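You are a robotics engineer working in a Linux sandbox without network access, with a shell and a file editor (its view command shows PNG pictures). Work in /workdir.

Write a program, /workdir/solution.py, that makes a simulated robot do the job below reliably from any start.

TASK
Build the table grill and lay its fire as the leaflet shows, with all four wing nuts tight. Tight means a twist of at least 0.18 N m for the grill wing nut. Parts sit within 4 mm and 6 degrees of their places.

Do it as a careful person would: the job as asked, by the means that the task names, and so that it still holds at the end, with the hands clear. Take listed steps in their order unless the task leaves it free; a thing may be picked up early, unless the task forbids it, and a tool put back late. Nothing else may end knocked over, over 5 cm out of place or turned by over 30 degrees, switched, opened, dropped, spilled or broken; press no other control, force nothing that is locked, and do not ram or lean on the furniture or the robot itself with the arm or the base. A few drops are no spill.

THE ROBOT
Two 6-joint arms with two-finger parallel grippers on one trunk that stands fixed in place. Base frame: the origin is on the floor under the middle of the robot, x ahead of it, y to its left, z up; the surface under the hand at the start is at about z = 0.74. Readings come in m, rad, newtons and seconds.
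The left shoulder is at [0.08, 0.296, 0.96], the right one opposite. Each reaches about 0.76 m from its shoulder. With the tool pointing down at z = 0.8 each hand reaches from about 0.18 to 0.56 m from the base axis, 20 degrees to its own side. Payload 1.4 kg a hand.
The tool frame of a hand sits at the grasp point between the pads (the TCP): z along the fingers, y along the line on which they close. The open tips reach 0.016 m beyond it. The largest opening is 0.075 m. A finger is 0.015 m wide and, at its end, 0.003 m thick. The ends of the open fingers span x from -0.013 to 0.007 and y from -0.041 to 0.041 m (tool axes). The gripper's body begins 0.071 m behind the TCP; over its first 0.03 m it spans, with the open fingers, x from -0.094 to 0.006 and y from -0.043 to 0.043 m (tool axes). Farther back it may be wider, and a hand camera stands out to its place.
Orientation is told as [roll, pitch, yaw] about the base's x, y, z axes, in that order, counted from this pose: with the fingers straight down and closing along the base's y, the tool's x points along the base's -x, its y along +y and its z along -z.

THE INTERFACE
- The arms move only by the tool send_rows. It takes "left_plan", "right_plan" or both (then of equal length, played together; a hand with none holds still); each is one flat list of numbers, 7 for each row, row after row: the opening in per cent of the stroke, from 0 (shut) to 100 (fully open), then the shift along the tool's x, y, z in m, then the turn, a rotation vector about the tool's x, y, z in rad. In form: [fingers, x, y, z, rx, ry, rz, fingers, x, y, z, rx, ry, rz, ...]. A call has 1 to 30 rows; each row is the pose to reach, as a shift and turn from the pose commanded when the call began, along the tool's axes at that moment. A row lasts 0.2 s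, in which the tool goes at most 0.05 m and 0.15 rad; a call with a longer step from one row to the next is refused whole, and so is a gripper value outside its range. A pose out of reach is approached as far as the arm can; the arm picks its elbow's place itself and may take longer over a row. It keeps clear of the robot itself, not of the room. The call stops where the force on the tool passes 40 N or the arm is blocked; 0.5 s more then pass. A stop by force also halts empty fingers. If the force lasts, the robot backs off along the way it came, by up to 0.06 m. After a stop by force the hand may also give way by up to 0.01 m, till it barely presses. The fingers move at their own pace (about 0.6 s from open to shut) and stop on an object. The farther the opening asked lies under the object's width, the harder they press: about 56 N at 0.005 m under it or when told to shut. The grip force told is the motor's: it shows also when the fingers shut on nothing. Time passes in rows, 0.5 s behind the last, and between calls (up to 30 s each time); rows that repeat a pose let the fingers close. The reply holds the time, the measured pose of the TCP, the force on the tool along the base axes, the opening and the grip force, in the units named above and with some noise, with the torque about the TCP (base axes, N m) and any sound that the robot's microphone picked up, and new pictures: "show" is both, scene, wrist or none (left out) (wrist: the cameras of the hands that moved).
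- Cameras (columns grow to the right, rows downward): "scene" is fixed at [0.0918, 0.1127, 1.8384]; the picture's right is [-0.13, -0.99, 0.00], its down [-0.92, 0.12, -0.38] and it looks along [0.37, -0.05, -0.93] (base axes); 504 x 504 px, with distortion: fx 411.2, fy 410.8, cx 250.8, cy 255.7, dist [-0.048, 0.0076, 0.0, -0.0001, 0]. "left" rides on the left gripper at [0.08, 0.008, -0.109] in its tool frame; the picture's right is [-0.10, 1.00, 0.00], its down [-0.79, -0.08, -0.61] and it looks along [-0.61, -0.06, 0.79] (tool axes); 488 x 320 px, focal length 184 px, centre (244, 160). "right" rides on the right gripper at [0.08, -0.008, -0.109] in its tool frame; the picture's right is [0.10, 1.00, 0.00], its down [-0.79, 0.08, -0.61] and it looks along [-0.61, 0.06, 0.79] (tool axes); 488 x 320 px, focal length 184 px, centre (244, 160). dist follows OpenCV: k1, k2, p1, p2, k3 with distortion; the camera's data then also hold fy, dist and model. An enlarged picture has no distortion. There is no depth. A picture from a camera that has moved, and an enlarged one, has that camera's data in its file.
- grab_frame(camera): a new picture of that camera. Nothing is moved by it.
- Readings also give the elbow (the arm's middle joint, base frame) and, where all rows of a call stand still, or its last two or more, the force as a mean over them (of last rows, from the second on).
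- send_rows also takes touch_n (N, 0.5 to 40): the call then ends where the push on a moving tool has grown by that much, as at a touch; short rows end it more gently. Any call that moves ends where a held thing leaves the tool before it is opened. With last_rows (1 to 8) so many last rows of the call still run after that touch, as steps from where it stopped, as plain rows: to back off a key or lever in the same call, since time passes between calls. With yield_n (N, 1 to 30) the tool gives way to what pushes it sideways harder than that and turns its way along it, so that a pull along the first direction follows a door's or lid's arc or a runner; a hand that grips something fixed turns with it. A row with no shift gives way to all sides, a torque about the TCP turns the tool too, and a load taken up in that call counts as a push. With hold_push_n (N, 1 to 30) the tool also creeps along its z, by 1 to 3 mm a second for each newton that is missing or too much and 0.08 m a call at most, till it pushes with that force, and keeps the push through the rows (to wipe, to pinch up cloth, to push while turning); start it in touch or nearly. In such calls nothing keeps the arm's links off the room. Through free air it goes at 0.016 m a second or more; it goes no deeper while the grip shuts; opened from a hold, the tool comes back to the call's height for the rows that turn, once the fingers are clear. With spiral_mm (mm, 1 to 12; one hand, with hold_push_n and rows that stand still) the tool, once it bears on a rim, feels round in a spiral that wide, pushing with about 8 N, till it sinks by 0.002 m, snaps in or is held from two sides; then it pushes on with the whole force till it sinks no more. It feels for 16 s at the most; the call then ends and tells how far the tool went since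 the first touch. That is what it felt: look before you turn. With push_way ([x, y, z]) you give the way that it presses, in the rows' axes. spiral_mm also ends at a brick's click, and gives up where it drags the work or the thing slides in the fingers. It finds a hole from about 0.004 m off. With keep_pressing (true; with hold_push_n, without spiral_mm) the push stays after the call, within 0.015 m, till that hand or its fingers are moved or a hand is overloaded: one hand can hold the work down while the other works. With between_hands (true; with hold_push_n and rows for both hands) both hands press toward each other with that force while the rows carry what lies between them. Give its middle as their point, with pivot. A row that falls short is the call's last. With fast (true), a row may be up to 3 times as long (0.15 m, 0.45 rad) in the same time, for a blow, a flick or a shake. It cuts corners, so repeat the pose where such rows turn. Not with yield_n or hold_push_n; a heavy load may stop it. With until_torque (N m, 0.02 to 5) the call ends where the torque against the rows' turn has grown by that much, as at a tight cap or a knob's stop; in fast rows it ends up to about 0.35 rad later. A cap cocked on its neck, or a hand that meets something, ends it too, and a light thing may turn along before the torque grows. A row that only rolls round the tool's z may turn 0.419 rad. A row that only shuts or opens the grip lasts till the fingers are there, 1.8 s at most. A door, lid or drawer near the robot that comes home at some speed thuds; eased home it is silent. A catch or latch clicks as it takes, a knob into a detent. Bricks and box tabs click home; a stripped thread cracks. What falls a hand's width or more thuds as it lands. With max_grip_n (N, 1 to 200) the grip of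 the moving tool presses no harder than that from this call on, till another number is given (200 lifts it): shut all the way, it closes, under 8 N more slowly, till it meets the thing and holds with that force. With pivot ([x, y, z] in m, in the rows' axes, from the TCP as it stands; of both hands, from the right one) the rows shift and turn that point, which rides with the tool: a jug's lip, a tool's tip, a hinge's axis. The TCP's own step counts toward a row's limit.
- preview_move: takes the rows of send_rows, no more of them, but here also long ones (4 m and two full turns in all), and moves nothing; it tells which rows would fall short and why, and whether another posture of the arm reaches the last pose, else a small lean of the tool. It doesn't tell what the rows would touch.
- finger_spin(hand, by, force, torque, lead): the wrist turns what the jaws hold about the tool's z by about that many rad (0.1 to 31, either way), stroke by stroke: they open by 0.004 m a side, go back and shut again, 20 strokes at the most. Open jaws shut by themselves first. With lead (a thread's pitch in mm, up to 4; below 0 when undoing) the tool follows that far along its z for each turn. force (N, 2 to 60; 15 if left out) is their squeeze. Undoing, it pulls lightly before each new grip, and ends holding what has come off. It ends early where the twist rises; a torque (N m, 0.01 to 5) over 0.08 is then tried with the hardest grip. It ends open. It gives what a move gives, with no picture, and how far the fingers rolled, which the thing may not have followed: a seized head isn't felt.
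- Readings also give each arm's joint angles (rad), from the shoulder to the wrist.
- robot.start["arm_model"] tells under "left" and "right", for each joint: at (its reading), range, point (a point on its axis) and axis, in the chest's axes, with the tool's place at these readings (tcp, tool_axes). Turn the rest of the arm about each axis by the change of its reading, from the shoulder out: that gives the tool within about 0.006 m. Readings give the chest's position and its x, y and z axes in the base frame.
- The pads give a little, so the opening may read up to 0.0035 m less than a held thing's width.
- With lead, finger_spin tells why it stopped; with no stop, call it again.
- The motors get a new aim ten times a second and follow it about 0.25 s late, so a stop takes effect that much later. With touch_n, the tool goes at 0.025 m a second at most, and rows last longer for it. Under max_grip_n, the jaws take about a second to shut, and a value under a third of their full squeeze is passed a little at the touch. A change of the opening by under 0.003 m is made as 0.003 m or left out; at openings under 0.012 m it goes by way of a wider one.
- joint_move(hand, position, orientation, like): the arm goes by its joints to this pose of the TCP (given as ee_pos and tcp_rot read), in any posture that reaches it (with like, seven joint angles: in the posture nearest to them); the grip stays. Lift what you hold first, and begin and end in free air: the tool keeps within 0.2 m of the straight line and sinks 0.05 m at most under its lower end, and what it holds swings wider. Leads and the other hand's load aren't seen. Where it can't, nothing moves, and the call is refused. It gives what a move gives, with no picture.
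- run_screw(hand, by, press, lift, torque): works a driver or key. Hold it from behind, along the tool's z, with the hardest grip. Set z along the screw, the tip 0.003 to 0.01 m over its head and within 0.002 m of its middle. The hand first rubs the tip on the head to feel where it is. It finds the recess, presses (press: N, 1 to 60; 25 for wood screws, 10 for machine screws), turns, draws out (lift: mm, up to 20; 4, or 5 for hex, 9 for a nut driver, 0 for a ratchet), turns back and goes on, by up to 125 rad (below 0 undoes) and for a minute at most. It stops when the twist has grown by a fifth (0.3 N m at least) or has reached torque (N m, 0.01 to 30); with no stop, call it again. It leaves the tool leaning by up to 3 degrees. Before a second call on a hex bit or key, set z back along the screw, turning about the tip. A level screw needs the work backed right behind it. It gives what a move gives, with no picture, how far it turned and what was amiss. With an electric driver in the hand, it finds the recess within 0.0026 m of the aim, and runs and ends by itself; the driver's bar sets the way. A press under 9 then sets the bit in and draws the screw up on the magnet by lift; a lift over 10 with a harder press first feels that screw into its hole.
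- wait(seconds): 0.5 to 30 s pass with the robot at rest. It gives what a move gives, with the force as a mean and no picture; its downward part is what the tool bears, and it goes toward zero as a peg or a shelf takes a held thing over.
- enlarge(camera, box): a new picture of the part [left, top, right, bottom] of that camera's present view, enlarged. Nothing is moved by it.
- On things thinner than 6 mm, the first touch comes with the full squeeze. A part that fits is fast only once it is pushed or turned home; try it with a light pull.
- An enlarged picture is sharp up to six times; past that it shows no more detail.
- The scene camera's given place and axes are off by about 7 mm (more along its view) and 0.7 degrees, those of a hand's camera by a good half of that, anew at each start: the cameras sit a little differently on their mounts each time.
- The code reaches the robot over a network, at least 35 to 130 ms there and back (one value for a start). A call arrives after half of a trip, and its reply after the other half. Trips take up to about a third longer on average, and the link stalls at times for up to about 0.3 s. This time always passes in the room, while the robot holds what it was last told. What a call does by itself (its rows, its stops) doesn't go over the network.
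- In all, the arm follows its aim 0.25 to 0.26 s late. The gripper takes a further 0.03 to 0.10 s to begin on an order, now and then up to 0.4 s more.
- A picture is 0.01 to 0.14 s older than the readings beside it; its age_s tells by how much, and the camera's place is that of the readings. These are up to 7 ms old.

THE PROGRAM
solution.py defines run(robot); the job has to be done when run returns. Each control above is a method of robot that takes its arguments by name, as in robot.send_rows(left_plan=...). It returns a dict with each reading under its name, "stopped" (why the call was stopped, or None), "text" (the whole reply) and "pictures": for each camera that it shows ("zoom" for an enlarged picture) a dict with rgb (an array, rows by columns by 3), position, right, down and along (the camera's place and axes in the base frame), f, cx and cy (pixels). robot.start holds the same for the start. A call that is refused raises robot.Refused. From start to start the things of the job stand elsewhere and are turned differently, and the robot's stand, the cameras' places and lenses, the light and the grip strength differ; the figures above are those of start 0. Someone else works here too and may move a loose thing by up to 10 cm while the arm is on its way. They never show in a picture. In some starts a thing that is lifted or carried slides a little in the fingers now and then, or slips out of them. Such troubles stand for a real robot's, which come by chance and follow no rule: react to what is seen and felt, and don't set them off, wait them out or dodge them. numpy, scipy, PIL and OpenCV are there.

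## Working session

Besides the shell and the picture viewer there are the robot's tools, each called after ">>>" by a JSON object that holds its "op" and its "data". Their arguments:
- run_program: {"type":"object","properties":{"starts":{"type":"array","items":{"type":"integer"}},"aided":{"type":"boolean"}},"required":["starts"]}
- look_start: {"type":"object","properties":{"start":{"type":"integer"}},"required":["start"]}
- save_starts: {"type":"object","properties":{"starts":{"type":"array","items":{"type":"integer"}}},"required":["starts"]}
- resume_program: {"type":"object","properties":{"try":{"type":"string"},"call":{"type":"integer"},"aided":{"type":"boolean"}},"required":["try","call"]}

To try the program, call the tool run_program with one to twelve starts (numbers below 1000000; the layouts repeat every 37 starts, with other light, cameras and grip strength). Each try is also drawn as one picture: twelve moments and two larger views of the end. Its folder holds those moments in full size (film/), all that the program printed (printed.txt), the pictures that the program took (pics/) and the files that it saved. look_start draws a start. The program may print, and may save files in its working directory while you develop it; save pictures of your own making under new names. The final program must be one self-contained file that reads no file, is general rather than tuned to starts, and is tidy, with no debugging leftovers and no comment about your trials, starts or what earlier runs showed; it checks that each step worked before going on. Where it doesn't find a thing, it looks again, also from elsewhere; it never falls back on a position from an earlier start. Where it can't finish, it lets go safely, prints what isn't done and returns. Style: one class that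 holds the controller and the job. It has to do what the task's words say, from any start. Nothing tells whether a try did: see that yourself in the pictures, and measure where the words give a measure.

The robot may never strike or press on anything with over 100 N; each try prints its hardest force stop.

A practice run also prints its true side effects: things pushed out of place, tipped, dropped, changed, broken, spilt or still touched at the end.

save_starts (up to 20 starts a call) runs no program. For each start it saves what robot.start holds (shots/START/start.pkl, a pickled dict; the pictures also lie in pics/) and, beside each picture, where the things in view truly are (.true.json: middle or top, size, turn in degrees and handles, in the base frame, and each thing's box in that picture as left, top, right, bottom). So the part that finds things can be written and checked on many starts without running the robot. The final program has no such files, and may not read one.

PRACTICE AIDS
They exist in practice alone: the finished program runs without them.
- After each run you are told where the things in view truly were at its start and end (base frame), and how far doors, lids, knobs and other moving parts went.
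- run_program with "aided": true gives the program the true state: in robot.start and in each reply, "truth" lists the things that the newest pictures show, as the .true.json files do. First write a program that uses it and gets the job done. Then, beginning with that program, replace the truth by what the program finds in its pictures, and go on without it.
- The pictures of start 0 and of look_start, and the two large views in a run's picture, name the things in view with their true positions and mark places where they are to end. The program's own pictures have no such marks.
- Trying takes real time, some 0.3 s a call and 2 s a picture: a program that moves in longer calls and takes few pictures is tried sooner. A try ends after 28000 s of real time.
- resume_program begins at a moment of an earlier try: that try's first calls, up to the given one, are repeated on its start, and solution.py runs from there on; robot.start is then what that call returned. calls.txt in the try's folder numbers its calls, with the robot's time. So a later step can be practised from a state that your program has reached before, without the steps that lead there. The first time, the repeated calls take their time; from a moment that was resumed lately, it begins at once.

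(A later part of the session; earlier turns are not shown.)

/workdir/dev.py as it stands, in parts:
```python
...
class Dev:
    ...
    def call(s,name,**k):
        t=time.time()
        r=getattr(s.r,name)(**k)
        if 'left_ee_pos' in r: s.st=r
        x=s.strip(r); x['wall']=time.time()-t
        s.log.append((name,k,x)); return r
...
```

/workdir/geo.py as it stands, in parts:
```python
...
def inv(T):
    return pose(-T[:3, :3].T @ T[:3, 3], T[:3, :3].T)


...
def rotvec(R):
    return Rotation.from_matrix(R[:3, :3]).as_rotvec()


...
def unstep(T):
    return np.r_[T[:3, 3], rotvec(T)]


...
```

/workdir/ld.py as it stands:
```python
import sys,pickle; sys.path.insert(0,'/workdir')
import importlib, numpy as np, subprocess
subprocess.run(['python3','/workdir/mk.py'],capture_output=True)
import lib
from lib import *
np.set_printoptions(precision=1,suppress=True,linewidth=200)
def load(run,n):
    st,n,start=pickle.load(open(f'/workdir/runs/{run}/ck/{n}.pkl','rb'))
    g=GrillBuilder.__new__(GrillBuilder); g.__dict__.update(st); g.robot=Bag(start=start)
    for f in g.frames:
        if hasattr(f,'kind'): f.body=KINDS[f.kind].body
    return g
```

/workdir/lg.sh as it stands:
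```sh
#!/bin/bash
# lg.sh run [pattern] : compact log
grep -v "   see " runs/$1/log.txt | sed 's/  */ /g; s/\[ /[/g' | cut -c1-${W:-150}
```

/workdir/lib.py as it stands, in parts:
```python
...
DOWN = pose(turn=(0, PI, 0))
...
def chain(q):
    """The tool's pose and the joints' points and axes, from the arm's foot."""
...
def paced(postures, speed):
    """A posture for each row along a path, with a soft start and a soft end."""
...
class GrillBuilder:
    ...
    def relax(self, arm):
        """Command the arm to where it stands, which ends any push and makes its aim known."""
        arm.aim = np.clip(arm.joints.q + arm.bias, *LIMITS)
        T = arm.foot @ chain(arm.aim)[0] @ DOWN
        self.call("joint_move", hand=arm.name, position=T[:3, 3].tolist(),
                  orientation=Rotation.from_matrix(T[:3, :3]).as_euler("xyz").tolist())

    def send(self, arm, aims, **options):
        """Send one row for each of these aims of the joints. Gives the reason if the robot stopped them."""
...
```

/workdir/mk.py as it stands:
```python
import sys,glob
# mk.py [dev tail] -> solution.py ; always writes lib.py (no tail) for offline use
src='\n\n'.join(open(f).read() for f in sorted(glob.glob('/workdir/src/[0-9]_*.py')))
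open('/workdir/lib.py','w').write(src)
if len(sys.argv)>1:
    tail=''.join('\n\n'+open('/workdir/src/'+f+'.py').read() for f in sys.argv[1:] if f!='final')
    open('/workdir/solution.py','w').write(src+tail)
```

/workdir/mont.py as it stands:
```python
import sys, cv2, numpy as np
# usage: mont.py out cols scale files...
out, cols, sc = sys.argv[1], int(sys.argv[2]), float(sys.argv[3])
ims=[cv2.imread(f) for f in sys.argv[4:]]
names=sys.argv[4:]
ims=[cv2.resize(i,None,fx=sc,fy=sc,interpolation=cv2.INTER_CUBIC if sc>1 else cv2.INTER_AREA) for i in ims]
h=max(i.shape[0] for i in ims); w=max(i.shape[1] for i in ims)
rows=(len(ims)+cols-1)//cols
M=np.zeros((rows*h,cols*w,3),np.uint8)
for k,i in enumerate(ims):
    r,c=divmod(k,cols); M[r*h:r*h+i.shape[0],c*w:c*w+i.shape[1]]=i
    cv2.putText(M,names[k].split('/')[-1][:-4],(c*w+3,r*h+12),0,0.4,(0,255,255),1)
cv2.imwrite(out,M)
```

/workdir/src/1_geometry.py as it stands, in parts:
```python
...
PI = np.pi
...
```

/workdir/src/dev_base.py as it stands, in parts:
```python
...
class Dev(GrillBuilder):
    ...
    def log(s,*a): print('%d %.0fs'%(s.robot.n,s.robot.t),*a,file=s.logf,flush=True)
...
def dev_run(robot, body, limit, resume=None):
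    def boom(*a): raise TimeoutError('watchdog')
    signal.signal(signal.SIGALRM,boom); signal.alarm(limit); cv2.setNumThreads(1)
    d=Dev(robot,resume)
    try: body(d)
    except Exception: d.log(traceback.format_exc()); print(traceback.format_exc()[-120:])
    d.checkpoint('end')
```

```bash
cd /workdir; awk '$1>=1092 && $1<=1150' runs/039_start0/log.txt | grep -E "nudge|lower|held" | sed 's/  */ /g; s/\[ /[/g' | cut -c1-150; cat > t31.py <<'E'
from ld import *
import glob,os
for run in ['039_start0','039_start2','039_start7','039_start8']:
    for n in sorted(int(os.path.basename(f)[:-4]) for f in glob.glob(f'runs/{run}/ck/*.pkl')):
        g=load(run,n)
        for a in g.arms:
            if a.aim is not None and abs(a.aim-a.joints.q).max()>0.035: print(run,n,a.name,(a.aim-a.joints.q)*1000,'b',a.bias*1000,'q',np.degrees(a.joints.q).round())
E
python3 t31.py | sed 's/  */ /g' | head -50
```

```text
1100 1035s see nudge [-0.2 -1.4 -0.5] -> [0.2 0.2 0.3] [12.1 -1.7 2.2 -2.7 -16.3 12. ]
1103 1038s held [0.5 -0. -0.4 0.3 -25.2 11.5] w32.8
1110 1043s see nudge [-3.3 -2.5 7.9] -> [-6.6 -1.2 -1.8] [-3.2 2.3 33.1 -22.5 9.9 8.3]
1111 1044s see nudge [-6.6 -1.2 -1.8] -> [-8.2 -0.8 -2.3] [-2.6 -22.4 40.7 -29.7 7.1 3.8]
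1112 1045s see nudge [-8.2 -0.8 -2.3] -> [-7.9 0. -0.3] [0.7 -19. 25.5 -21. 2.9 0.4]
1115 1046s see nudge [-7.4 0.8 -1.3] -> [-6. 1.2 -1.1] [-0.6 -8. 12.7 -16.6 5.9 0.1]
1116 1046s see nudge [-6. 1.2 -1.1] -> [-6.2 0. -1.2] [-1.6 -15.4 28.3 -26.8 -2.1 0.9]
1117 1047s see nudge [-6.2 0. -1.2] -> [-6.1 0.5 -1.1] [-1.3 -16.6 28.4 -26.1 6.3 1.8]
1120 1049s lower [0. 0. 2.] -> [-5.8 -0.5 10.8 1.5 -3. -8.9] F2 
1124 1052s see nudge [-5.3 -1.3 3.8] -> [-6.3 -0.7 -3.5] [-3.1 4.4 19.4 -19.9 9.3 -0.4]
1125 1053s see nudge [-6.3 -0.7 -3.5] -> [-6.9 0.4 -2.7] [-2.1 -14.7 21.2 -13.9 10.3 1.4]
1126 1054s see nudge [-6.9 0.4 -2.7] -> [-6. 0.7 -1.3] [-0.7 -17.1 24.1 -23. 4.5 0.7]
1129 1055s see nudge [-6.6 1.9 -2.8] -> [-5.8 0.5 -1.5] [0.7 -6.3 7.6 -9.8 -7.2 -0.4]
1130 1055s see nudge [-5.8 0.5 -1.5] -> [-4.8 1.1 -1. ] [-1. -13.1 20. -20.7 7.2 -0.2]
1131 1056s see nudge [-4.8 1.1 -1. ] -> [-6.4 0.5 -4.5] [-0.1 -6.2 26.2 -21.7 -4.7 0.4]
1134 1058s lower [3. 0.3 2. ] -> [-3.6 -0.4 10.8 5. -0.3 -4.1] F1 
1138 1061s see nudge [-6.5 -0.2 0. ] -> [-4.5 -1. -3.3] [-3. -7.9 25.8 -34.9 5.2 1.1]
1139 1061s see nudge [-4.5 -1. -3.3] -> [-4.9 -1.4 -3.1] [-1.2 0.8 -2.3 3.4 0.7 1.3]
1140 1062s see nudge [-4.9 -1.4 -3.1] -> [-4.5 -0.5 -3.3] [0.9 -1.6 3.3 -2.5 3.3 6.9]
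1143 1063s see nudge [-5. -0.4 -4. ] -> [-4. 0.4 -3.3] [-1.1 -1. -2.3 -0.3 9. 0.4]
1144 1064s see nudge [-4. 0.4 -3.3] -> [-4.5 0.4 -3.8] [-0.1 0.5 1.1 0.6 -0.3 0.2]
1145 1065s see nudge [-4.5 0.4 -3.8] -> [-4.4 0.7 -3.6] [-0.7 0.5 -2.2 1.7 3.1 -1.5]
1148 1066s lower [3. 0.7 2. ] -> [1.1 -0.2 7.7 2. -10.4 -3.8] F-1 
039_start0 312 right [ -5.4 -36.1 22.3 10.8 -4.9 15.3] b [ 3.4 -7.7 -5.2 8.5 1. -1.6] q [-86. 12. 3. -16. -0. -1.]
039_start0 332 right [ -5.4 -36.1 22.3 10.8 -4.9 15.3] b [ 3.4 -7.7 -5.2 8.5 1. -1.6] q [-86. 12. 3. -16. -0. -1.]
039_start0 399 right [ -5.4 -36.1 22.3 10.8 -4.9 15.3] b [ 3.4 -7.7 -5.2 8.5 1. -1.6] q [-86. 12. 3. -16. -0. -1.]
039_start0 445 right [ -5.4 -35.8 21.8 10.9 -4.9 15.3] b [ 3.4 -7.7 -5.2 8.5 1. -1.6] q [-86. 12. 3. -16. -0. -1.]
039_start0 572 right [ -5.4 -35.8 21.8 10.9 -4.9 15.3] b [ 3.4 -7.7 -5.2 8.5 1. -1.6] q [-86. 12. 3. -16. -0. -1.]
039_start0 623 right [ 6.7 -19.9 -36.5 29.6 -0.8 -2.2] b [ 6.5 -7.3 -17.3 15.6 -1.2 -6.6] q [ 30. 53. -38. -23. -2. -29.]
039_start0 990 left [ -2.7 -12. -52.8 32.8 1.4 1.6] b [-5.1 -6.5 -3.3 7.4 0. 5.1] q [ -53. 49. -34. -17. 4. -100.]
039_start0 1156 left [ 1.2 4.3 -73.4 46.8 7. 7. ] b [ -2.7 -11.3 -12.7 11.1 0.1 14.3] q [-14. 48. -33. -18. -0. 73.]
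039_start0 1173 left [ 2.8 37.4 -77.8 44.1 13.6 3.6] b [ 1. 10.8 -39.7 33. 14.8 9.4] q [-18. 29. -29. -17. -3. -15.]
039_start0 1183 left [ 2.9 37.5 -74.1 38.6 13.5 4.9] b [ 2.6 20.6 -58.3 33.7 15.9 8.2] q [-18. 30. -32. -16. -2. -16.]
039_start0 1205 left [ 8.5 -45.4 18.5 0.6 -5.8 12.9] b [ 3.8 18.8 -55.5 35.8 10.4 7.1] q [ 86. 15. 1. -13. 2. 0.]
039_start0 1637 left [ 6.1 -44.9 20.1 -1.9 -5.5 5.8] b [ 2.9 18.2 -55.5 36.3 9. 7.8] q [ 86. 15. 1. -14. 2. -0.]
039_start2 1575 right [ 5.9 -48.9 -0.2 3.8 6.7 -7.3] b [ 1.9 -7.9 20.6 -10.9 3.2 -8.7] q [ 10. 64. -36. -30. 7. -104.]
039_start2 1597 right [-11.7 -30.7 -11. 41.2 17.6 6.7] b [ 0.6 -16.6 2.6 -1.6 6.5 -7.8] q [-85. 11. 6. -18. -0. -1.]
039_start2 1664 right [ 11.3 -17.2 -39. -29.7 8.8 -35. ] b [ 5.5 -25.5 -17. 2.3 26.5 -7.4] q [ 33. 42. -19. -55. -10. -19.]
039_start2 1686 right [ -6.1 -34.9 -4.3 46.1 7.9 -5.5] b [ 2.8 -26. -15.4 6.8 21.8 -6.9] q [-86. 11. 5. -18. 0. -1.]
039_start2 1811 right [ -2.5 -36.1 -10.2 45.2 3.6 2.6] b [ 5.2 -23.8 -23.2 7.6 28.8 -3. ] q [-86. 11. 5. -18. 1. -0.]
039_start2 1937 right [ -4.4 -26.9 -15.5 40.4 7.6 4.7] b [ 4.9 -21.2 -25.9 7.2 31.7 -3.9] q [-85. 11. 5. -18. 1. -0.]
039_start2 2010 right [ 7.2 -37.1 -35.1 -5.4 18.5 -24.7] b [ 5.8 -24. -23.4 5.6 28.5 -8.8] q [ 8. 37. -17. -44. -6. -19.]
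039_start7 1013 left [ -2.9 -11.2 -45.3 36.7 -4.6 1.1] b [-5.2 -2.9 -8.6 8.7 -3.6 7. ] q [-31. 46. -30. -16. -10. -86.]
039_start7 1243 right [-10.7 9.1 -94.2 57.7 12.9 -17. ] b [ -5.1 -0.5 -30.5 30.3 2.5 -6.3] q [ 5. 49. -38. -24. -6. -16.]
039_start7 1261 right [ -9.9 -8.5 -71.3 43.4 0.7 -2.4] b [ -4.9 6.2 -47.5 34.5 2.4 -8. ] q [ 41. 37. -11. -25. -1. 71.]
039_start7 1275 right [-10.4 -17.8 -95.8 51.4 -3.5 -3.6] b [ -6.8 22.5 -60. 21.6 -2.3 -7.1] q [ 38. 49. -25. -22. 3. 75.]
039_start7 1423 right [ -0.6 -36. 2.9 15. -11.5 8.7] b [ 1.6 -16. -13.9 3.6 1.1 -0.4] q [-86. 12. 4. -16. -1. -0.]
039_start7 1896 right [ -4.2 -22.7 -2.7 12.4 39.1 -9.6] b [ -1.2 -19. -12.2 -2. -3.9 0.1] q [-19. 3. 28. -26. 14. -68.]
```

```bash
cd /workdir; cat > src/dev_x9.py <<'E'
def body(d):
    arm=d.arms[0]
    def rep(tag): d.log(tag,'aim',np.degrees(arm.aim) if arm.aim is not None else None,'aim-q',(arm.aim-arm.joints.q)*1000 if arm.aim is not None else np.degrees(arm.joints.q),'el %.1f'%np.degrees(d.reply['left_joint angles'][3]-PI/2))
    def prev(q):
        rows=[(100,*unstep(inv(chain(arm.aim)[0])@chain(p)[0])) for p in np.linspace(arm.aim,q,11)[1:]]
        d.log('preview',np.degrees(q),d.robot.r.preview_move(left_plan=np.ravel(rows).tolist())['text'][:500])
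    for sh,wp in ((30,-20),(30,-60),(10,-20)):
        home=np.radians([20,sh,-10,wp,0,0])
        d.relax(arm); d.send(arm,paced([arm.aim,home],1)); rep('home')
        q=home.copy(); q[2]=np.radians(-70); prev(q)
        for el in (-20,-25,-30,-35,-40,-45,-50,-55,-60):
            q=home.copy(); q[2]=np.radians(el)
            if arm.aim is None: d.relax(arm)
            d.send(arm,paced([arm.aim,q],.5)); rep(el)
        for k in range(2):
            if arm.aim is not None: d.send(arm,[arm.aim]*3); rep('stay')
        if arm.aim is None: d.relax(arm)
        d.send(arm,paced([arm.aim,home],1)); rep('back')
        for el in (-40,-50,-60):
            q=home.copy(); q[2]=np.radians(el); arm.aim=q
            T = arm.foot @ chain(arm.aim)[0] @ DOWN
            try:
                d.call("joint_move", hand=arm.name, position=T[:3, 3].tolist(),orientation=Rotation.from_matrix(T[:3, :3]).as_euler("xyz").tolist()); rep('jm %d'%el)
                d.send(arm,[arm.aim]*2); rep(' stay')
            except d.robot.Refused as e: d.log('refused',el,e)
def run(robot): dev_run(robot,body,400)
E
python3 mk.py dev_base dev_show dev_x9
```

```text
(no output)
```

>>> {"op": "run_program", "data": {"starts": [0]}}

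```text
start 0: the program ran to its end; ended at 76 s after 63 calls; force stops 0; side effects: none; picture: runs/040_start0/film.png
truly, at the start (base frame, m): grill foot plate middle [0.464, 0.054, 0.752], turned 90.0 degrees; ash pan middle [0.373, 0.306, 0.748], turned -151.0 degrees; grill leg middle [0.585, 0.231, 0.789], turned -90.0 degrees; grill leg middle [0.585, 0.187, 0.789], turned -90.0 degrees; grill leg middle [0.585, 0.143, 0.789], turned -90.0 degrees; grill leg middle [0.585, 0.099, 0.789], turned -90.0 degrees; fire bowl middle [0.59, 0.388, 0.762], turned 98.0 degrees; grill handle middle [0.304, -0.079, 0.747], turned 16.0 degrees; grill handle middle [0.262, 0.161, 0.747], turned 0.0 degrees; charcoal grate middle [0.587, -0.216, 0.747], turned -79.0 degrees; charcoal log middle [0.278, -0.306, 0.754], turned -96.0 degrees; charcoal log middle [0.357, -0.362, 0.754], turned 96.0 degrees; charcoal log middle [0.436, -0.35, 0.754], turned 157.0 degrees; wood-wool firelighter middle [0.292, -0.183, 0.755], turned 140.0 degrees; wood-wool firelighter middle [0.3, -0.243, 0.755], turned -170.0 degrees; cooking rack middle [0.423, -0.176, 0.759], turned -103.0 degrees
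truly, at the end (base frame, m): grill foot plate middle [0.464, 0.054, 0.752], turned 90.0 degrees; ash pan middle [0.373, 0.306, 0.748], turned -151.0 degrees; grill leg middle [0.585, 0.231, 0.789], turned -90.0 degrees; grill leg middle [0.585, 0.187, 0.789], turned -90.0 degrees; grill leg middle [0.585, 0.143, 0.789], turned -90.0 degrees; grill leg middle [0.585, 0.099, 0.789], turned -90.0 degrees; fire bowl middle [0.59, 0.388, 0.762], turned 98.0 degrees; grill handle middle [0.304, -0.079, 0.747], turned 16.0 degrees; grill handle middle [0.262, 0.161, 0.747], turned 0.0 degrees; charcoal grate middle [0.587, -0.216, 0.747], turned -79.0 degrees; charcoal log middle [0.278, -0.306, 0.754], turned -96.0 degrees; charcoal log middle [0.357, -0.362, 0.754], turned 96.0 degrees; charcoal log middle [0.436, -0.35, 0.754], turned 157.0 degrees; wood-wool firelighter middle [0.292, -0.183, 0.755], turned 140.0 degrees; wood-wool firelighter middle [0.3, -0.243, 0.755], turned -170.0 degrees; cooking rack middle [0.423, -0.176, 0.759], turned -103.0 degrees
solution.py:2141: UserWarning: Gimbal lock detected. Setting third angle to zero since it is not possible to uniquely determine all angles.
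  def run(robot): dev_run(robot,body,400)
```

```bash
cd /workdir; W=420 ./lg.sh 040_start0 | sed 's/aim \[[^]]*\]//' | head -64
```

```text
2 3s home  aim-q [6.3 15.6 -9. -8.7 -9. -6.3] el -9.6
2 3s preview [20. 30. -70. -20. 0. 0.] every row is in reach
3 4s -20  aim-q [2.5 8.7 -5.6 -1.6 -7.1 -0.4] el -19.7
4 6s -25  aim-q [2.3 5.7 -10.9 0.4 -7.1 -0.2] el -24.6
5 7s -30  aim-q [0.3 8.9 -13.1 4.2 -5.1 -0.2] el -29.6
6 8s -35  aim-q [-0.3 5.2 -5. -0.6 -2.9 0.3] el -34.8
7 9s -40  aim-q [1. 6.2 -7.9 2.1 -2.5 0.9] el -39.9
8 10s -45  aim-q [0.5 7.6 -2.9 4.4 -1.2 -0.3] el -45.3
9 11s -50  aim-q [1.4 -1.6 -13.3 0.8 -2.6 0.5] el -49.5
10 13s -55  aim-q [1.4 2. -24.1 9.7 -4.9 -0.9] el -54.1
11 14s -60  aim-q [-1.2 11.9 -45.7 18.2 -1.5 2.1] el -58.1
12 15s stay  aim-q [-1. 7.7 -38. 12.7 -2.5 1.3] el -58.1
13 16s stay  aim-q [-1. 7.7 -38. 12.7 -2.5 1.3] el -58.1
14 18s back  aim-q [2.2 -13.8 0.4 -5.6 -5. -0.2] el -10.2
15 20s jm -40  aim-q [3.5 9.3 -26.4 20.5 -4.2 1.3] el -38.9
16 20s stay  aim-q [1.2 8.8 -25.1 19.7 -2.1 1.6] el -38.9
17 21s jm -50  aim-q [-0.2 11.6 -13. 12.3 -2.5 1.7] el -49.7
18 22s stay  aim-q [-0.2 11.6 -13. 12.3 -2.5 1.7] el -49.7
19 23s jm -60  aim-q [-4.2 -11.5 18.5 -12.7 -1.8 0.2] el -61.3
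20 24s stay  aim-q [-4.1 -8.4 15.4 -8.6 -1.9 0.1] el -61.4
22 27s home  aim-q [0.8 -15.4 -5.1 2.4 -0.3 3.3] el -9.8
22 27s preview [20. 30. -70. -60. 0. 0.] every row is in reach
23 29s -20  aim-q [-0.4 -8.3 2.5 -4.9 0.2 3.6] el -20.1
24 30s -25  aim-q [0.5 -2.2 -18.8 2.2 -1.3 2.7] el -24.0
25 32s -30  aim-q [-0.4 2.6 1.1 -3.9 -0.3 2.7] el -30.2
26 33s -35  aim-q [0.7 8.2 -9. 5.4 0.8 2.7] el -34.8
27 34s -40  aim-q [0.7 6.1 -21.2 4.3 0.8 2.9] el -39.0
28 36s -45  aim-q [0.8 8.1 -8.4 -3.6 -1.1 3. ] el -44.6
29 37s -50  aim-q [0.3 2.4 -1.6 -4.1 -0.5 2.4] el -50.4
30 38s -55  aim-q [-0.7 -2.4 2. -5.2 -1.3 0.8] el -55.5
31 40s -60  aim-q [-4.8 0.6 6.5 -6.9 -0.2 -0.1] el -61.3
32 41s stay  aim-q [-4. -2.8 14.3 -12. -1.9 0.7] el -61.3
33 42s stay  aim-q [-4.1 -1.2 10.8 -9.5 -1.8 -0.2] el -61.3
34 45s back  aim-q [1.3 -12.9 8.4 -4.6 -2.9 1.3] el -10.6
35 46s jm -40  aim-q [-0.4 9.1 -11.9 8. 1.9 3.2] el -39.6
36 47s stay  aim-q [-0.2 10.5 -13.8 10.5 1.8 3.1] el -39.6
37 48s jm -50  aim-q [-1.1 12. 3.7 9. 1. 2.6] el -50.6
38 49s stay  aim-q [-1. 12.3 3.4 9.1 0.9 2.2] el -50.6
39 50s jm -60  aim-q [-5.3 -3.6 28.4 -13. 3.4 0.9] el -61.8
40 51s stay  aim-q [-4.2 0.7 20.6 -8.5 1.2 0.7] el -61.8
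42 54s home  aim-q [1.6 -16.3 16. 3.2 -3.2 -3.3] el -11.0
42 54s preview [20. 10. -70. -20. 0. 0.] every row is in reach
43 56s -20  aim-q [0.8 -10.6 4.7 -4.7 -3.3 -2.3] el -20.4
44 57s -25  aim-q [1.1 -3.5 -14.7 -2.7 -3.7 -2.5] el -24.3
45 58s -30  aim-q [0.7 -2.1 -8.7 -1.4 -1.4 -0.5] el -29.7
46 60s -35  aim-q [1.9 2.5 -12.5 2.6 -1.3 -1.3] el -34.6
47 61s -40  aim-q [3.3 2.6 -1.2 -1. -4.5 -2.1] el -40.3
48 62s -45  aim-q [3.5 -3.6 1.4 -2.7 -4.8 -2. ] el -45.5
49 63s -50  aim-q [4.3 -0.8 -7.7 3.3 -3.9 -1.1] el -49.8
50 64s -55  aim-q [3.5 3.7 -20.4 8.2 -5.1 -1.5] el -54.5
51 65s -60  aim-q [4.1 2.3 15.6 -2.6 -4. -0.4] el -61.1
52 67s stay  aim-q [3.6 3. 13.7 -1.4 -4.4 -0.5] el -61.1
53 68s stay  aim-q [3.6 3. 13.7 -1.4 -4.4 -0.5] el -61.1
54 70s back  aim-q [-0.3 0.7 -8.2 4.4 -1.2 2.2] el -9.7
55 71s jm -40  aim-q [-0.4 1.5 -12.2 5.1 -0.8 3.6] el -39.4
56 72s stay  aim-q [1.2 3.9 -15.3 7.8 -2.5 3.8] el -39.5
57 73s jm -50  aim-q [0.1 6. -18.3 10.1 -1.3 4.5] el -49.3
58 74s stay  aim-q [0.4 4.7 -14.6 7.7 -1.5 4.4] el -49.3
59 75s jm -60  aim-q [0.9 7. -8.6 10.9 -1.5 3.7] el -60.7
60 76s stay  aim-q [2.1 -2.5 13.7 -0.9 -2.6 3.3] el -61.3
60 76s == CHECKPOINT end real 47 cpu 1
```

```bash
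cd /workdir; cat > t31.py <<'E'
from ld import *
import glob,os
for run,side in [('039_start0',0),('039_start7',1)]:
    last=None
    print(run,[l.split()[0] for l in open(f'runs/{run}/calls.log') if 'joint_move' in l and ('left','right')[side] in l.split('}')[0]])
    for n in sorted(int(os.path.basename(f)[:-4]) for f in glob.glob(f'runs/{run}/ck/*.pkl')):
        g=load(run,n); a=g.arms[side]
        if a.aim is not None and (last is None or abs(a.aim-last).max()>0):
            last=a.aim; A=a.foot@chain(a.aim)[0]; B=a.foot@chain(a.joints.q)[0]
            print(n,'at',B[:3,3]*1000,'aim-read',(A-B)[:3,3]*1000,rotvec(A@inv(B))*1000)
E
python3 t31.py | sed 's/  */ /g' | head -60
```

```text
039_start0 ['1', '74']
61 at [506.1 48.1 917.3] aim-read [ 0.1 -1.7 -6.1] [ 1. 1.4 -9.7]
81 at [361.9 255.4 934.5] aim-read [-2.6 2. 3.5] [ 14.3 -0.7 -12.3]
116 at [503.9 40.8 811.7] aim-read [ 2.3 -0.3 12. ] [ -6.1 -14.1 -1.3]
133 at [339.2 -9.7 841.3] aim-read [ 2.4 -1.8 9.8] [-13.9 -13.3 -6. ]
201 at [ 79.4 583. 973.3] aim-read [ 1. -4.2 2.1] [ -6.6 -10.8 -2. ]
312 at [406.8 -60.5 842.8] aim-read [ 3.3 -1.2 13.8] [-15. -15.9 -3.1]
332 at [338.4 -16.8 839.6] aim-read [ 1.8 -1.3 9.2] [-11.3 -8.9 -3.2]
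399 at [517.7 149. 840.2] aim-read [ 2.9 -0.2 11.8] [ -6.3 -22.8 -2.6]
445 at [411.4 151.4 842.4] aim-read [ 4.3 -0.9 8.7] [ -7.2 -21. -1.7]
572 at [513.5 47.9 849. ] aim-read [ 2.4 -1.2 11.8] [ -9.8 -18.8 -4.3]
623 at [ 79.6 580.8 969.5] aim-read [-1.7 -5.4 2.5] [-3. 9. 10.6]
662 at [465.7 146. 871.6] aim-read [0.7 0.3 9.5] [ -4. -17.9 -5.2]
730 at [ 80.6 580.6 971. ] aim-read [ 0.3 -3.9 2.4] [-2.2 -7.3 1.3]
990 at [397.5 -56.6 889.4] aim-read [ 2.4 -5. 19.4] [-24.9 -20.4 -1. ]
1092 at [ 81.5 578.3 967.9] aim-read [ 0.4 -4.2 5.7] [ 11.4 -16.9 13.8]
1156 at [506.2 148.9 887.8] aim-read [ 6.6 0.1 16.4] [ 1.1 -23.3 8.7]
1173 at [ 463.3 170.5 1010.3] aim-read [5.7 1.6 4.9] [12.5 -0.2 10.2]
1183 at [ 468.8 171.2 1012.3] aim-read [6.1 1.5 3.7] [11.5 -1.5 11.7]
1205 at [ 76.2 586.4 969.9] aim-read [-1.3 -5.2 8.2] [26.2 -7.4 21.5]
1637 at [ 75.7 589.6 969.9] aim-read [-0.9 -5. 7.8] [26.4 -7.3 11.9]
039_start7 ['3', '863', '979', '1279', '2236', '2239', '2242', '2245', '2248']
64 at [ 512.6 -101.5 925.9] aim-read [ 0.8 0.2 -4. ] [-6.7 -3. -6.4]
106 at [ 79.4 -578.5 968.6] aim-read [0.5 3.9 2.4] [ 3.6 -9.9 -0.1]
177 at [ 525.9 -110.2 833.6] aim-read [ 3.4 1. 11.7] [ 10.2 -22.6 -3.2]
199 at [ 80. -581.4 969.7] aim-read [-0.2 5.3 2. ] [ 4.2 -5.2 3.1]
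228 at [ 425.2 -148.8 836.2] aim-read [ 3.8 0.8 10. ] [ 8.1 -22.2 -1.2]
250 at [ 78.7 -579.3 969.2] aim-read [0.8 3.6 2.6] [ -1. -12.4 -1.2]
436 at [357.9 40. 838.7] aim-read [ 2.2 2.9 12.2] [ 21.2 -13. 0.4]
472 at [ 80.8 -580.3 970.6] aim-read [-0.1 3.5 2.5] [ 0.3 -12.5 -12.1]
680 at [ 478.3 -129.6 867.3] aim-read [ 2.6 1.1 12.3] [ 10.5 -26.4 1. ]
721 at [ 80.1 -580.2 971.5] aim-read [-0.5 3.3 1.7] [ 2.8 -8.7 1. ]
776 at [ 527.2 -111.3 887.9] aim-read [ 0. -0.4 -2.1] [-2.7 8.9 -2.3]
868 at [ 526.3 -110.3 864.8] aim-read [-0.1 -0.2 -0.6] [-0.4 3.2 -0. ]
899 at [ 428.1 -146. 890.5] aim-read [ 2.6 0.8 11.5] [ 12.7 -18.3 -0.7]
986 at [ 427.6 -148.4 868.5] aim-read [ 2.5 1.1 10.9] [ 12.2 -19.2 -1.9]
1013 at [ 80.6 -580.5 970.8] aim-read [0.1 4.4 2.5] [ 6.8 -11.7 -13.5]
1243 at [ 542.9 -266.9 902.3] aim-read [ 6.5 -1.8 19.9] [ 18.7 -27.7 -24. ]
1261 at [393.6 -65.4 873.8] aim-read [10.2 3.7 20.5] [ 24.4 -27.1 -12.3]
1275 at [435.8 -48. 850.3] aim-read [14.8 4.7 31.6] [ 35.3 -51.1 -14.1]
1295 at [ 77.2 -583.8 971.5] aim-read [ 1.1 4.6 10.2] [-14. -9.6 4.2]
1423 at [ 77.4 -580.6 968.9] aim-read [-2.8 4.6 9.4] [-18.7 10.3 8. ]
1552 at [ 77.9 -580.8 967.9] aim-read [-2.6 4.1 9.9] [-16.1 10.4 -1. ]
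1681 at [ 77.6 -581.1 967.4] aim-read [-3.3 4.3 9.7] [-11.2 9.9 4.9]
1810 at [ 77.5 -580.2 967.9] aim-read [-2.6 3.1 9.7] [-19.9 5.9 4.3]
1896 at [ 312.8 -304.3 927.1] aim-read [1.4 4.8 9.2] [ 32.6 -22.7 -16.3]
1915 at [ 76.8 -579.5 972.1] aim-read [-2.6 -2.1 0.1] [3.8 8.1 2.2]
1967 at [406.7 -13.9 916.1] aim-read [0.1 1.5 8.9] [ 7.2 -11.7 9.8]
1993 at [424.5 13.8 834.9] aim-read [ 3.6 3. 13. ] [ 12.9 -20.2 -0.7]
2036 at [462.9 -84.6 835. ] aim-read [ 3.5 2.1 11.4] [ 9.6 -21.4 -0.2]
2051 at [ 414.7 -311.1 930.7] aim-read [-2. 0.2 5.1] [-5.4 -6.5 11.8]
2099 at [440. -34.9 834.3] aim-read [ 4.1 2.2 12.2] [ 10.4 -20.1 0. ]
2135 at [433.6 -9.4 846.7] aim-read [ 2.1 3.1 13.3] [ 19. -16.3 1.9]
2185 at [451.2 -58.5 849.8] aim-read [ 3.7 2.9 12.1] [ 11.5 -19.9 -0. ]
2188 at [466.6 -68. 879.3] aim-read [ 0.7 0.3 -2.5] [ 8. 13.6 -0. ]
2216 at [468.7 -95.7 873.6] aim-read [ 1.6 2.1 11.7] [ 14.9 -16.1 -0.3]
```

```bash
cd /workdir; grep -B1 joint_move runs/039_start7/calls.log | cut -c1-60 | head -12; L(){ awk -v a=$2 -v b=$3 '$1>=a && $1<=b' runs/$1/log.txt | sed 's/  */ /g; s/\[ /[/g' | cut -c1-170; }; L 039_start2 1560 1600; awk '$1>=1561 && $1<=1576' runs/039_start2/calls.log | cut -c1-120; cat > L.sh <<'E'
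#!/bin/bash
awk -v a=$2 -v b=$3 '$1+0>=a && $1+0<=b' /workdir/runs/$1/log.txt | sed 's/  */ /g; s/\[ /[/g' | cut -c1-${W:-160}
E
cat > C.sh <<'E'
#!/bin/bash
awk -v a=$2 -v b=$3 '$1+0>=a && $1+0<=b' /workdir/runs/$1/calls.log | sed "s/\[\"[a-z]* joints allow[^\"]*\"//; s/send_rows //; s/_plan'//; s/None //" | cut -c1-${W:-130}
E
chmod +x L.sh C.sh
```

```text
1 0.8 joint_move {'hand': 'left'} None [-0.1, -0.1, 0.1] [-0
2 4.1 send_rows {'left_plan': 14} None [-0.3, -5.5, -2.6] [0
3 4.9 joint_move {'hand': 'right'} None [0.5, -0.5, -0.4] [-
--
862 761.2 send_rows {'right_plan': 22, 'fast': np.False_, 'u
863 762.0 joint_move {'hand': 'right'} None [-5.9, -2.8, 0.7
--
978 934.7 send_rows {'right_plan': 30, 'fast': np.False_, 'u
979 935.5 joint_move {'hand': 'right'} None [-4.6, -1.7, 0.3
--
1099 1112.9 send_rows {'left_plan': 30, 'fast': np.False_, '
1100 1113.7 joint_move {'hand': 'left'} None [0.2, 1.4, -1.9
1560 1804s see plate 10 0.70 980 [1.3 -2.2 1.2 -2.2 -2.7 -4.8] m1.7
1560 1804s see nut 31 0.83 98 [-0.1 -0.1 -0.1 -3.1 0.2 0.8] m0.3
1560 1804s see wings [-2. -0.2 -0.6] yaw -36
1560 1804s == CHECKPOINT piece nut real 3693 cpu 113
1560 1804s == CHECKPOINT DONE nut real 3693 cpu 113
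1560 1804s PLAN grate 14 right cost 3.9 seat table pad [-52.1 18. 12.3] tilt -0 yaws -90 30 50 50 lean 0.00 from [618.2 -155.8]
1563 1815s see grate 14 0.72 828 [1.2 -2.3 1.1 -3.8 -4.4 -1.1] m0.9
1565 1816s see grate 14 0.69 960 [-1.1 -1.5 -0.4 -0.8 1.5 -2.6] m1.6
1567 1817s see grate 14 0.68 891 [-0.4 -0. -1.2 0.5 0.1 -0.7] m1.2
1568 1818s see nudge [5. -2.7 8.6] -> [5. -4.2 9. ] [-8.6 -15.1 31.2 -23.8 18.3 3.2]
1569 1819s see nudge [5. -4.2 9. ] -> [4.5 -3.9 9.1] [-9.4 -10.3 26.8 -22.1 32.9 2.3]
1570 1820s see nudge [4.5 -3.9 9.1] -> [4.7 -4. 8.8] [-9.2 -5.3 18.2 -19.2 28. 11.1]
1571 1821s see nudge [4.7 -4. 8.8] -> [4.4 -4.9 9. ] [-11.7 -10.7 28.5 -23.8 32.8 2.2]
1573 1827s TROUBLE grate RuntimeError('the fingers missed the grate') ['shift_on', 'take', 'take', 'grasp']
1575 1830s == CHECKPOINT recovered real 3723 cpu 115
1575 1830s PLAN grate 14 right cost 4.9 seat table pad [-52.1 18. 12.3] tilt 0 yaws -90 30 50 50 lean 0.00 from [617.5 -156.2]
1580 1833s see grate 14 0.41 803 [-0.2 -13.5 -1. -10.5 4.9 20.4] m3.0
1580 1833s FORGET grate 14 [617.5 -156.2 740. ]
1580 1833s TROUBLE grate RuntimeError('the grate is not where it was') ['shift_on', 'take', 'take', 'approach']
1582 1835s scan [617.5 -156.2]
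1587 1840s see log 25 0.78 106 [1. -0.2 0.9 0.1 -3.6 0.8] m0.3
1597 1847s == CHECKPOINT recovered real 3761 cpu 124
1597 1847s scan [600. -100.]
1561 1809.8 send_rows {'left_plan': 16} None [1.8, 4.2, 1.3] [0.07, -0.03, 0.06] 0.0477 0.0 ["left joints allow a turn a
1562 1814.8 send_rows {'right_plan': 22} None [-16.3, -4.2, -0.7] [0.05, -0.11, 0.08] 0.05 0.0 ["right joints allow a tu
1564 1816.1 send_rows {'right_plan': 3} None [3.7, 1.0, 0.5] [0.01, 0.12, 0.08] 0.05 0.0 ["right joints allow a turn abo
1566 1817.4 send_rows {'right_plan': 3} None [1.1, -0.9, 5.9] [-0.1, 0.2, 0.09] 0.05 0.0 ["right joints allow a turn abo
1568 1818.3 send_rows {'right_plan': 1} None [4.5, 0.7, 3.6] [-0.12, 0.16, 0.01] 0.05 0.1 ["right joints allow a turn ab
1569 1819.1 send_rows {'right_plan': 1} None [7.2, 1.7, 3.9] [-0.11, 0.24, 0.01] 0.05 0.5 ["right joints allow a turn ab
1570 1819.9 send_rows {'right_plan': 1} None [7.2, 0.6, 4.2] [-0.19, 0.25, -0.03] 0.05 0.1 ["right joints allow a turn a
1571 1820.7 send_rows {'right_plan': 1} None [5.8, 0.5, 5.4] [-0.13, 0.26, -0.05] 0.05 0.1 ["right joints allow a turn a
1572 1821.8 send_rows {'right_plan': 1, 'max_grip_n': 200} None [1.6, 0.2, 1.2] [0.04, 0.13, -0.03] 0.0 43.0 ["right joi
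1573 1827.4 send_rows {'right_plan': 1} None [0.3, -0.1, 3.2] [-0.09, 0.16, 0.03] 0.0229 0.1 ["right joints allow a turn
1574 1828.1 send_rows {'right_plan': 1} None [0.0, 0.0, 4.1] [-0.11, 0.21, 0.01] 0.0229 0.0 ["right joints allow a turn 
1575 1829.5 send_rows {'right_plan': 4} None [3.2, 0.4, -5.3] [0.2, 0.03, 0.0] 0.0229 0.1 ["right joints allow a turn ab
1576 1832.6 send_rows {'right_plan': 3} None [-6.7, -2.1, -4.7] [0.13, 0.13, 0.03] 0.0229 0.1 ["right joints allow a tur
```

```bash
cd /workdir; python3 mont.py v/b.jpg 2 0.8 runs/039_start2/o/1563.jpg runs/039_start2/o/1565.jpg runs/039_start2/o/1567.jpg runs/039_start2/o/1580.jpg
```

```text
(no output)
```

View /workdir/v/b.jpg

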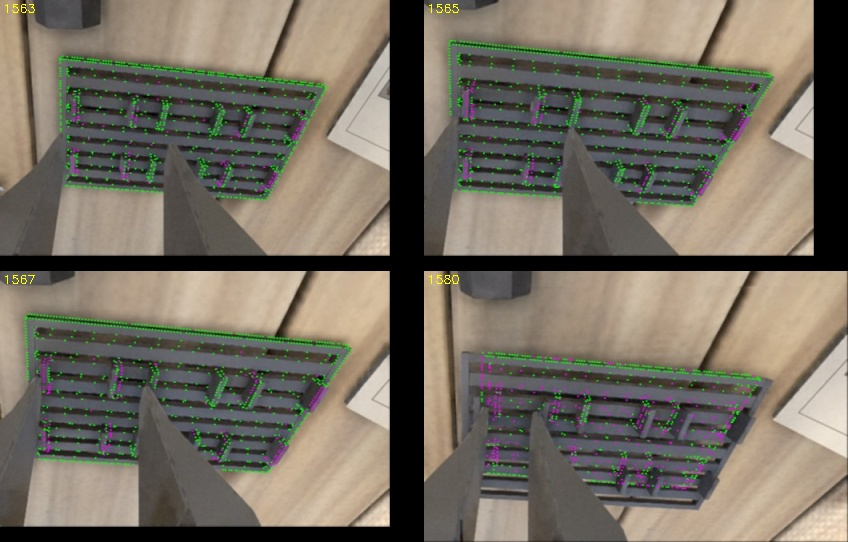

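```bash
cd /workdir; ./L.sh 039_start7 1221 1282; ./C.sh 039_start7 1244 1280 | cut -c1-100
```

```text
1221 1277s see plate 10 0.60 1007 [1.2 -0.9 0.4 6.2 4. -6.5] m2.4
1221 1277s see nut 31 0.73 104 [0.1 0. -0. -0.6 1.8 235.8] m2.9
1221 1277s see wings [-1.4 0.7 1.3] yaw -5
1221 1277s == CHECKPOINT piece nut real 2995 cpu 84
1221 1277s == CHECKPOINT DONE nut real 2995 cpu 84
1221 1277s DRAG grate 14 right [692.2 -335.1] by [-101.6 42.1 0. ] z [56.4 -3.1 -82.5] x [-5.5 -99.8 -0. ]
1225 1289s see grate 14 0.65 950 [-0. -0. 0.1 -1.8 1.2 -0.1] m0.4
1228 1290s see grate 14 0.65 935 [0.1 -1.2 0.3 -0. -0.1 -2.8] m0.9
1229 1291s see nudge [-4.1 1. -4.6] -> [-1.6 0.9 -3.6] [0.9 -0.9 8.8 -25.5 -4.1 0.4]
1230 1292s see nudge [-1.6 0.9 -3.6] -> [-2.3 1.2 -4.4] [0.8 -0.9 6.3 -6.2 -1.6 -2.2]
1231 1293s see nudge [-2.3 1.2 -4.4] -> [-2.3 1.4 -4.5] [0. -0.3 1.1 -0.9 1.1 1.6]
1232 1294s see nudge [-2.3 1.4 -4.5] -> [-2.3 1. -4.3] [-0.4 0. -1. 1.1 -0.9 -1.3]
1238 1301s see grate 14 0.59 956 [0. -0. 0. 0.6 1.5 0.4] m0.4
1238 1301s scan [615.3 -297.5]
1243 1305s see rack 13 0.78 212 [-1.1 0.8 0.6 2.7 1.2 -0.5] m0.6
1243 1305s see grate 14 0.72 565 [-1. -3.2 0.2 0.3 0. -10. ] m1.4
1243 1305s see shield stand 16 0.67 304 [1.7 1.6 0.5 -1.3 1.8 -6.2] m2.0
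1243 1305s see log 27 0.80 97 [1.2 0.3 -0.2 -0. 0.1 2.4] m1.1
1243 1305s see lighter 33 0.80 46 [0.1 0.9 0.2 -0.7 0.3 0. ] m0.8
1243 1305s dragged [array([-78. , 35.8])] 1
1243 1305s == CHECKPOINT piece grate real 3035 cpu 86
1243 1305s PLAN grate 14 right cost 3.7 seat table pad [-52.1 -18. 12.3] tilt -0 yaws 91 110 50 50 lean 0.00 from [614.2 -299.3]
1245 1313s see grate 14 0.71 854 [0.8 -0.1 0.4 0.2 -1.6 -5.6] m1.1
1247 1314s see grate 14 0.68 920 [-0.1 1.9 -0.4 -1.6 0.9 0.5] m1.7
1250 1316s see grate 14 0.66 923 [0.1 1.2 0.2 0.8 0. 0.6] m1.0
1251 1317s see nudge [-1.3 -1. -0.6] -> [-0.9 -1. 0.1] [-1.1 -0.4 -2.3 2. 2.7 1.6]
1255 1320s see grate 14 0.58 903 [-0.3 0.6 -0.1 11.4 3. -0.7] m0.6
1255 1320s held [-1.4 0.2 0.2 -3. -10.3 0.6] w36.8
1255 1320s RELAY to [443. -37.5] 20
1257 1323s see grate 14 0.62 904 [0.1 0.2 -0.2 2.3 -0.8 -1.1] m0.7
1261 1329s == CHECKPOINT piece grate real 3091 cpu 90
1261 1329s PLAN grate 14 right cost 1.8 seat [0. 0.] pad [0. -18. 12.3] tilt 8 yaws 110 20 50 50 lean 0.00 from [437.9 -34.9]
1263 1330s see grate 14 0.68 817 [2. 1.1 -0.7 1. 2.3 -0.4] m0.9
1265 1332s see grate 14 0.68 845 [0.5 -0.9 -0.1 -1.6 0.1 0.2] m0.9
1267 1333s see grate 14 0.68 801 [-0.2 0.7 -0.8 0.8 2.2 0.7] m1.2
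1268 1334s see nudge [-8.2 -2.9 10.2] -> [-8.8 -2.5 10. ] [7.6 -25.9 47.5 -45.2 -17.4 -9.3]
1269 1335s see nudge [-8.8 -2.5 10. ] -> [-8.5 -1.8 9.8] [2.7 4.2 -6.6 3.8 -4.8 1.4]
1270 1336s see nudge [-8.5 -1.8 9.8] -> [-8.4 -2.1 9.7] [5.9 1.5 -0.5 -0.7 -18.6 -7.9]
1271 1337s see nudge [-8.4 -2.1 9.7] -> [-8.3 -1.9 9.5] [7.8 1.3 0.9 -1.7 -20.6 -0.7]
1273 1344s TROUBLE grate RuntimeError('the fingers missed the grate') ['shift_on', 'mount', 'take', 'take', 'grasp']
1275 1351s == CHECKPOINT recovered real 3180 cpu 90
1275 1351s PLAN grate 14 right cost 2.1 seat [0. 0.] pad [0. 18. 12.3] tilt -0 yaws -70 20 50 50 lean 0.00 from [440. -33.5]
1277 1360s see grate 14 0.42 692 [-2.9 -14.3 -0.5 -4.9 4.2 -21.1] m3.5
1277 1360s FORGET grate 14 [440. -33.5 811.4]
1277 1360s TROUBLE grate RuntimeError('the grate is not where it was') ['shift_on', 'mount', 'take', 'take', 'approach']
1278 1367s STOP out of reach
1280 1370s scan [440. -33.5]
1244 1313.1 {'right: 17} [4.8, 0.8, -0.6] [-0.13, 0.05, -0.07] 0.0499 0.0 ]
1246 1314.3 {'right: 3} [-3.6, -1.0, 1.8] [-0.02, 0.04, 0.04] 0.0499 0.2 ]
1248 1315.7 {'right: 3} [2.2, -1.0, 3.1] [0.03, -0.02, 0.05] 0.0502 0.6 ]
1251 1316.7 {'right: 1} [0.5, 0.3, 0.6] [0.01, -0.02, -0.03] 0.0499 0.0 ]
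1252 1318.1 {'right: 1, 'max_grip_n': 200} [5.0, 0.3, 0.5] [-0.05, 0.35, -0.09] 0.0368 51.1 ]
1253 1319.7 {'right: 5} [-7.3, -0.7, -4.7] [-0.19, 0.13, -0.03] 0.0368 50.9 ]
1256 1323.1 {'right: 12} [-5.3, -4.8, -3.6] [-0.1, 0.12, 0.07] 0.0368 50.7 ]
1258 1325.0 {'right: 6} [-0.8, 1.4, 2.9] [-0.04, 0.06, -0.01] 0.0368 51.1 ]
1259 1325.8 {'right: 1} [3.1, 1.9, 2.3] [0.2, -0.03, 0.03] 0.0368 50.5 ]
1260 1327.6 {'right: 1} [-0.2, 0.8, -0.4] [-0.02, -0.03, -0.01] 0.0496 0.1 ]
1261 1329.2 {'right: 5} [-0.4, -0.1, -3.0] [0.02, -0.08, 0.03] 0.0496 0.1 ]
1262 1330.5 {'right: 3} [-3.5, -1.7, -0.7] [-0.09, -0.05, -0.04] 0.0496 0.1 ]
1264 1331.9 {'right: 3} [5.2, 3.7, 2.6] [0.02, 0.13, 0.01] 0.0496 0.0 ]
1266 1333.2 {'right: 3} [2.7, 1.6, 9.9] [0.07, -0.19, 0.03] 0.0496 0.1 ]
1268 1334.4 {'right: 2} [2.4, 1.5, 8.2] [-0.1, 0.18, 0.02] 0.0499 1.0 ]
1269 1335.3 {'right: 2} [-6.3, -4.5, 7.8] [0.03, 0.22, -0.01] 0.0499 1.2 ]
1270 1336.1 {'right: 1} [-6.2, -4.4, 8.1] [-0.12, 0.3, -0.03] 0.0499 0.2 ]
1271 1336.8 {'right: 1} [-8.1, -5.1, 9.1] [-0.05, 0.22, 0.02] 0.0499 1.6 ]
1272 1338.0 {'right: 1, 'max_grip_n': 200} [-2.8, -2.5, 6.8] [0.15, 0.15, 0.03] 0.0026 50.9 ]
1273 1344.0 {'right: 1} [2.8, 2.9, 2.5] [0.11, -0.05, -0.02] 0.0418 0.2 ]
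1274 1349.5 {'right: 1} [-0.6, -0.9, 2.1] [0.13, -0.04, -0.06] 0.0418 0.0 ]
1275 1350.9 {'right: 4} [2.7, 2.1, -6.0] [-0.08, -0.04, 0.03] 0.0418 0.1 ]
1276 1360.5 {'right: 27} [5.1, 4.6, -5.1] [0.16, 0.02, 0.02] 0.0418 0.0 ]
1278 1367.4 {'right: 1} [0.0, 0.0, -2.8] [0.11, 0.04, -0.04] 0.0418 0.1 ["right hand out of reach, a
1279 1368.2 joint_move {'hand': 'right'} [-10.0, -5.9, -4.8] [0.14, -0.03, 0.02] 0.0418 0.1 []
1280 1369.5 {'right: 4} [1.3, 0.1, -7.2] [0.12, -0.02, 0.05] 0.0418 0.0 ]
```

```bash
cd /workdir; ./L.sh 039_start7 2216 2245; ./C.sh 039_start7 2217 2240 | cut -c1-130
```

```text
2216 2320s see plate 10 0.61 3434 [-0.5 0.4 -0.3 1.5 -1.7 0.9] m1.0
2216 2320s see rack 13 0.70 1618 [0. 0.5 0. 6.2 -1.7 -0.5] m0.6
2216 2320s sitting [('rack', 0.7, True)]
2216 2320s RESULT [2.1 -0.5 0. 6.1 -1.6 7.2] E[-0.4 0.3 -1.2 0.2]t0
2216 2320s == CHECKPOINT piece rack real 4876 cpu 280
2216 2320s == CHECKPOINT DONE rack real 4876 cpu 280
2216 2320s PLAN shield 40 right cost 3.9 seat [0. 52.] pad [0. 0. 62.] tilt -30 yaws -90 -70 23 23 lean -0.09 from [581.6 -112.3]
2220 2329s see shield stand 39 0.75 282 [0.2 0.2 0.2 4.6 -1.8 -0.3] m0.5
2220 2329s see shield 40 0.70 152 [-0.2 0.1 -0.3 1.3 -1.2 0.3] m0.3
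2223 2330s see shield stand 39 0.74 343 [-1.3 1.8 0.9 8.5 -0. 5. ] m1.7
2223 2330s see shield 40 0.70 174 [0. 0. -0.1 -0.2 -0.1 1.5] m0.3
2226 2332s see shield stand 39 0.71 343 [-0.5 0.6 -0.2 1.6 -0.7 2.4] m1.1
2226 2332s see shield 40 0.70 192 [0. 0.1 -0.1 -0.3 -0.6 1.3] m0.5
2227 2333s see nudge [0.6 0.5 1.9] -> [-0.9 -0.9 -2.6] [-0.8 0. 15.4 -8.2 -5.9 -10.6]
2228 2333s see nudge [-0.9 -0.9 -2.6] -> [-0.6 0.5 -1.2] [0.5 0.7 -2.2 -3. 8. 10.4]
2229 2334s see nudge [-0.6 0.5 -1.2] -> [-0.1 0.1 0.1] [0.9 -2. -5. 7.6 -7.4 -2.2]
2234 2339s see shield 40 0.67 137 [-0.1 -0.2 -0. -0.4 0.6 -0.5] m0.2
2234 2339s held [0.2 -0.6 0.3 29.2 25.3 -2.4] w2.6
2235 2341s STOP stopped in row 4 (right hand): the force on the tool passed its limit at 40 N (the readings are from after the stop); the commanded pose is now 
2235 2341s set_in failed RuntimeError('the right arm was stopped on its way: stopped in row 4 (right hand): the force on the tool passed its limit at 40 N (the 
2238 2344s STOP stopped in row 4 (right hand): the force on the tool passed its limit at 40 N (the readings are from after the stop); the commanded pose is now 
2238 2344s set_in failed RuntimeError('the right arm was stopped on its way: stopped in row 4 (right hand): the force on the tool passed its limit at 40 N (the 
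2241 2348s STOP stopped in row 3 (right hand): the force on the tool passed its limit at 40 N (the readings are from after the stop); the commanded pose is now 
2241 2348s set_in failed RuntimeError('the right arm was stopped on its way: stopped in row 3 (right hand): the force on the tool passed its limit at 40 N (the 
2244 2352s STOP stopped in row 4 (right hand): the force on the tool passed its limit at 40 N (the readings are from after the stop); the commanded pose is now 
2244 2352s set_in failed RuntimeError('the right arm was stopped on its way: stopped in row 4 (right hand): the force on the tool passed its limit at 40 N (the 
2217 2328.0 {'right: 30} [0.0, -0.7, 2.0] [-0.1, -0.01, 0.03] 0.0229 0.1 ]
2218 2329.0 {'right: 2} [2.8, -0.6, 2.2] [-0.08, 0.08, 0.05] 0.0229 0.0 ]
2221 2330.4 {'right: 3} [11.2, 0.4, -1.1] [0.03, 0.07, 0.07] 0.0229 0.1 ]
2224 2331.8 {'right: 3} [0.8, 0.1, 1.8] [-0.07, 0.06, 0.08] 0.0229 0.1 ]
2227 2332.7 {'right: 1} [5.8, -0.2, 0.3] [0.08, 0.03, 0.08] 0.0229 0.0 ]
2228 2333.4 {'right: 1} [-3.9, -0.1, -0.1] [-0.02, -0.03, -0.01] 0.0229 0.0 ]
2229 2334.2 {'right: 1} [1.8, 0.6, -1.3] [0.15, 0.02, 0.04] 0.0229 0.0 ]
2230 2336.5 {'right: 1, 'max_grip_n': 12} [4.5, -1.0, 0.8] [-0.01, 0.09, 0.3] 0.0032 12.1 ]
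2231 2338.1 {'right: 5} [1.9, 1.3, -10.8] [0.1, 0.1, 0.28] 0.0032 11.7 ]
2232 2339.3 {'right: 1, 'max_grip_n': 200} [5.2, 1.3, -9.8] [-0.08, 0.42, 0.59] 0.0026 50.8 ]
2235 2340.9 {'right: 9} stopped in row 4 (right hand): the force on the tool passed its limit at 40 N (the readings are from after
2236 2341.7 joint_move {'hand': 'right'} [-0.8, 0.8, -7.6] [0.4, 0.72, 0.58] 0.0029 51.0 ['stops so far: 1, the hardest at 40 N']
2237 2343.1 {'right: 4} [8.5, 3.5, -17.4] [0.34, 0.54, 0.58] 0.0029 50.6 , 'stops so far: 1, the hardest at 40 N']
2238 2344.5 {'right: 10} stopped in row 4 (right hand): the force on the tool passed its limit at 40 N (the readings are from afte
2239 2345.2 joint_move {'hand': 'right'} [-0.9, 1.0, -8.0] [0.25, 0.76, 0.52] 0.0032 50.9 ['stops so far: 2, the hardest at 40 N']
2240 2346.6 {'right: 4} [-1.6, 3.8, -17.6] [0.25, 0.65, 0.39] 0.0029 50.9 , 'stops so far: 2, the hardest at 40 N']
```

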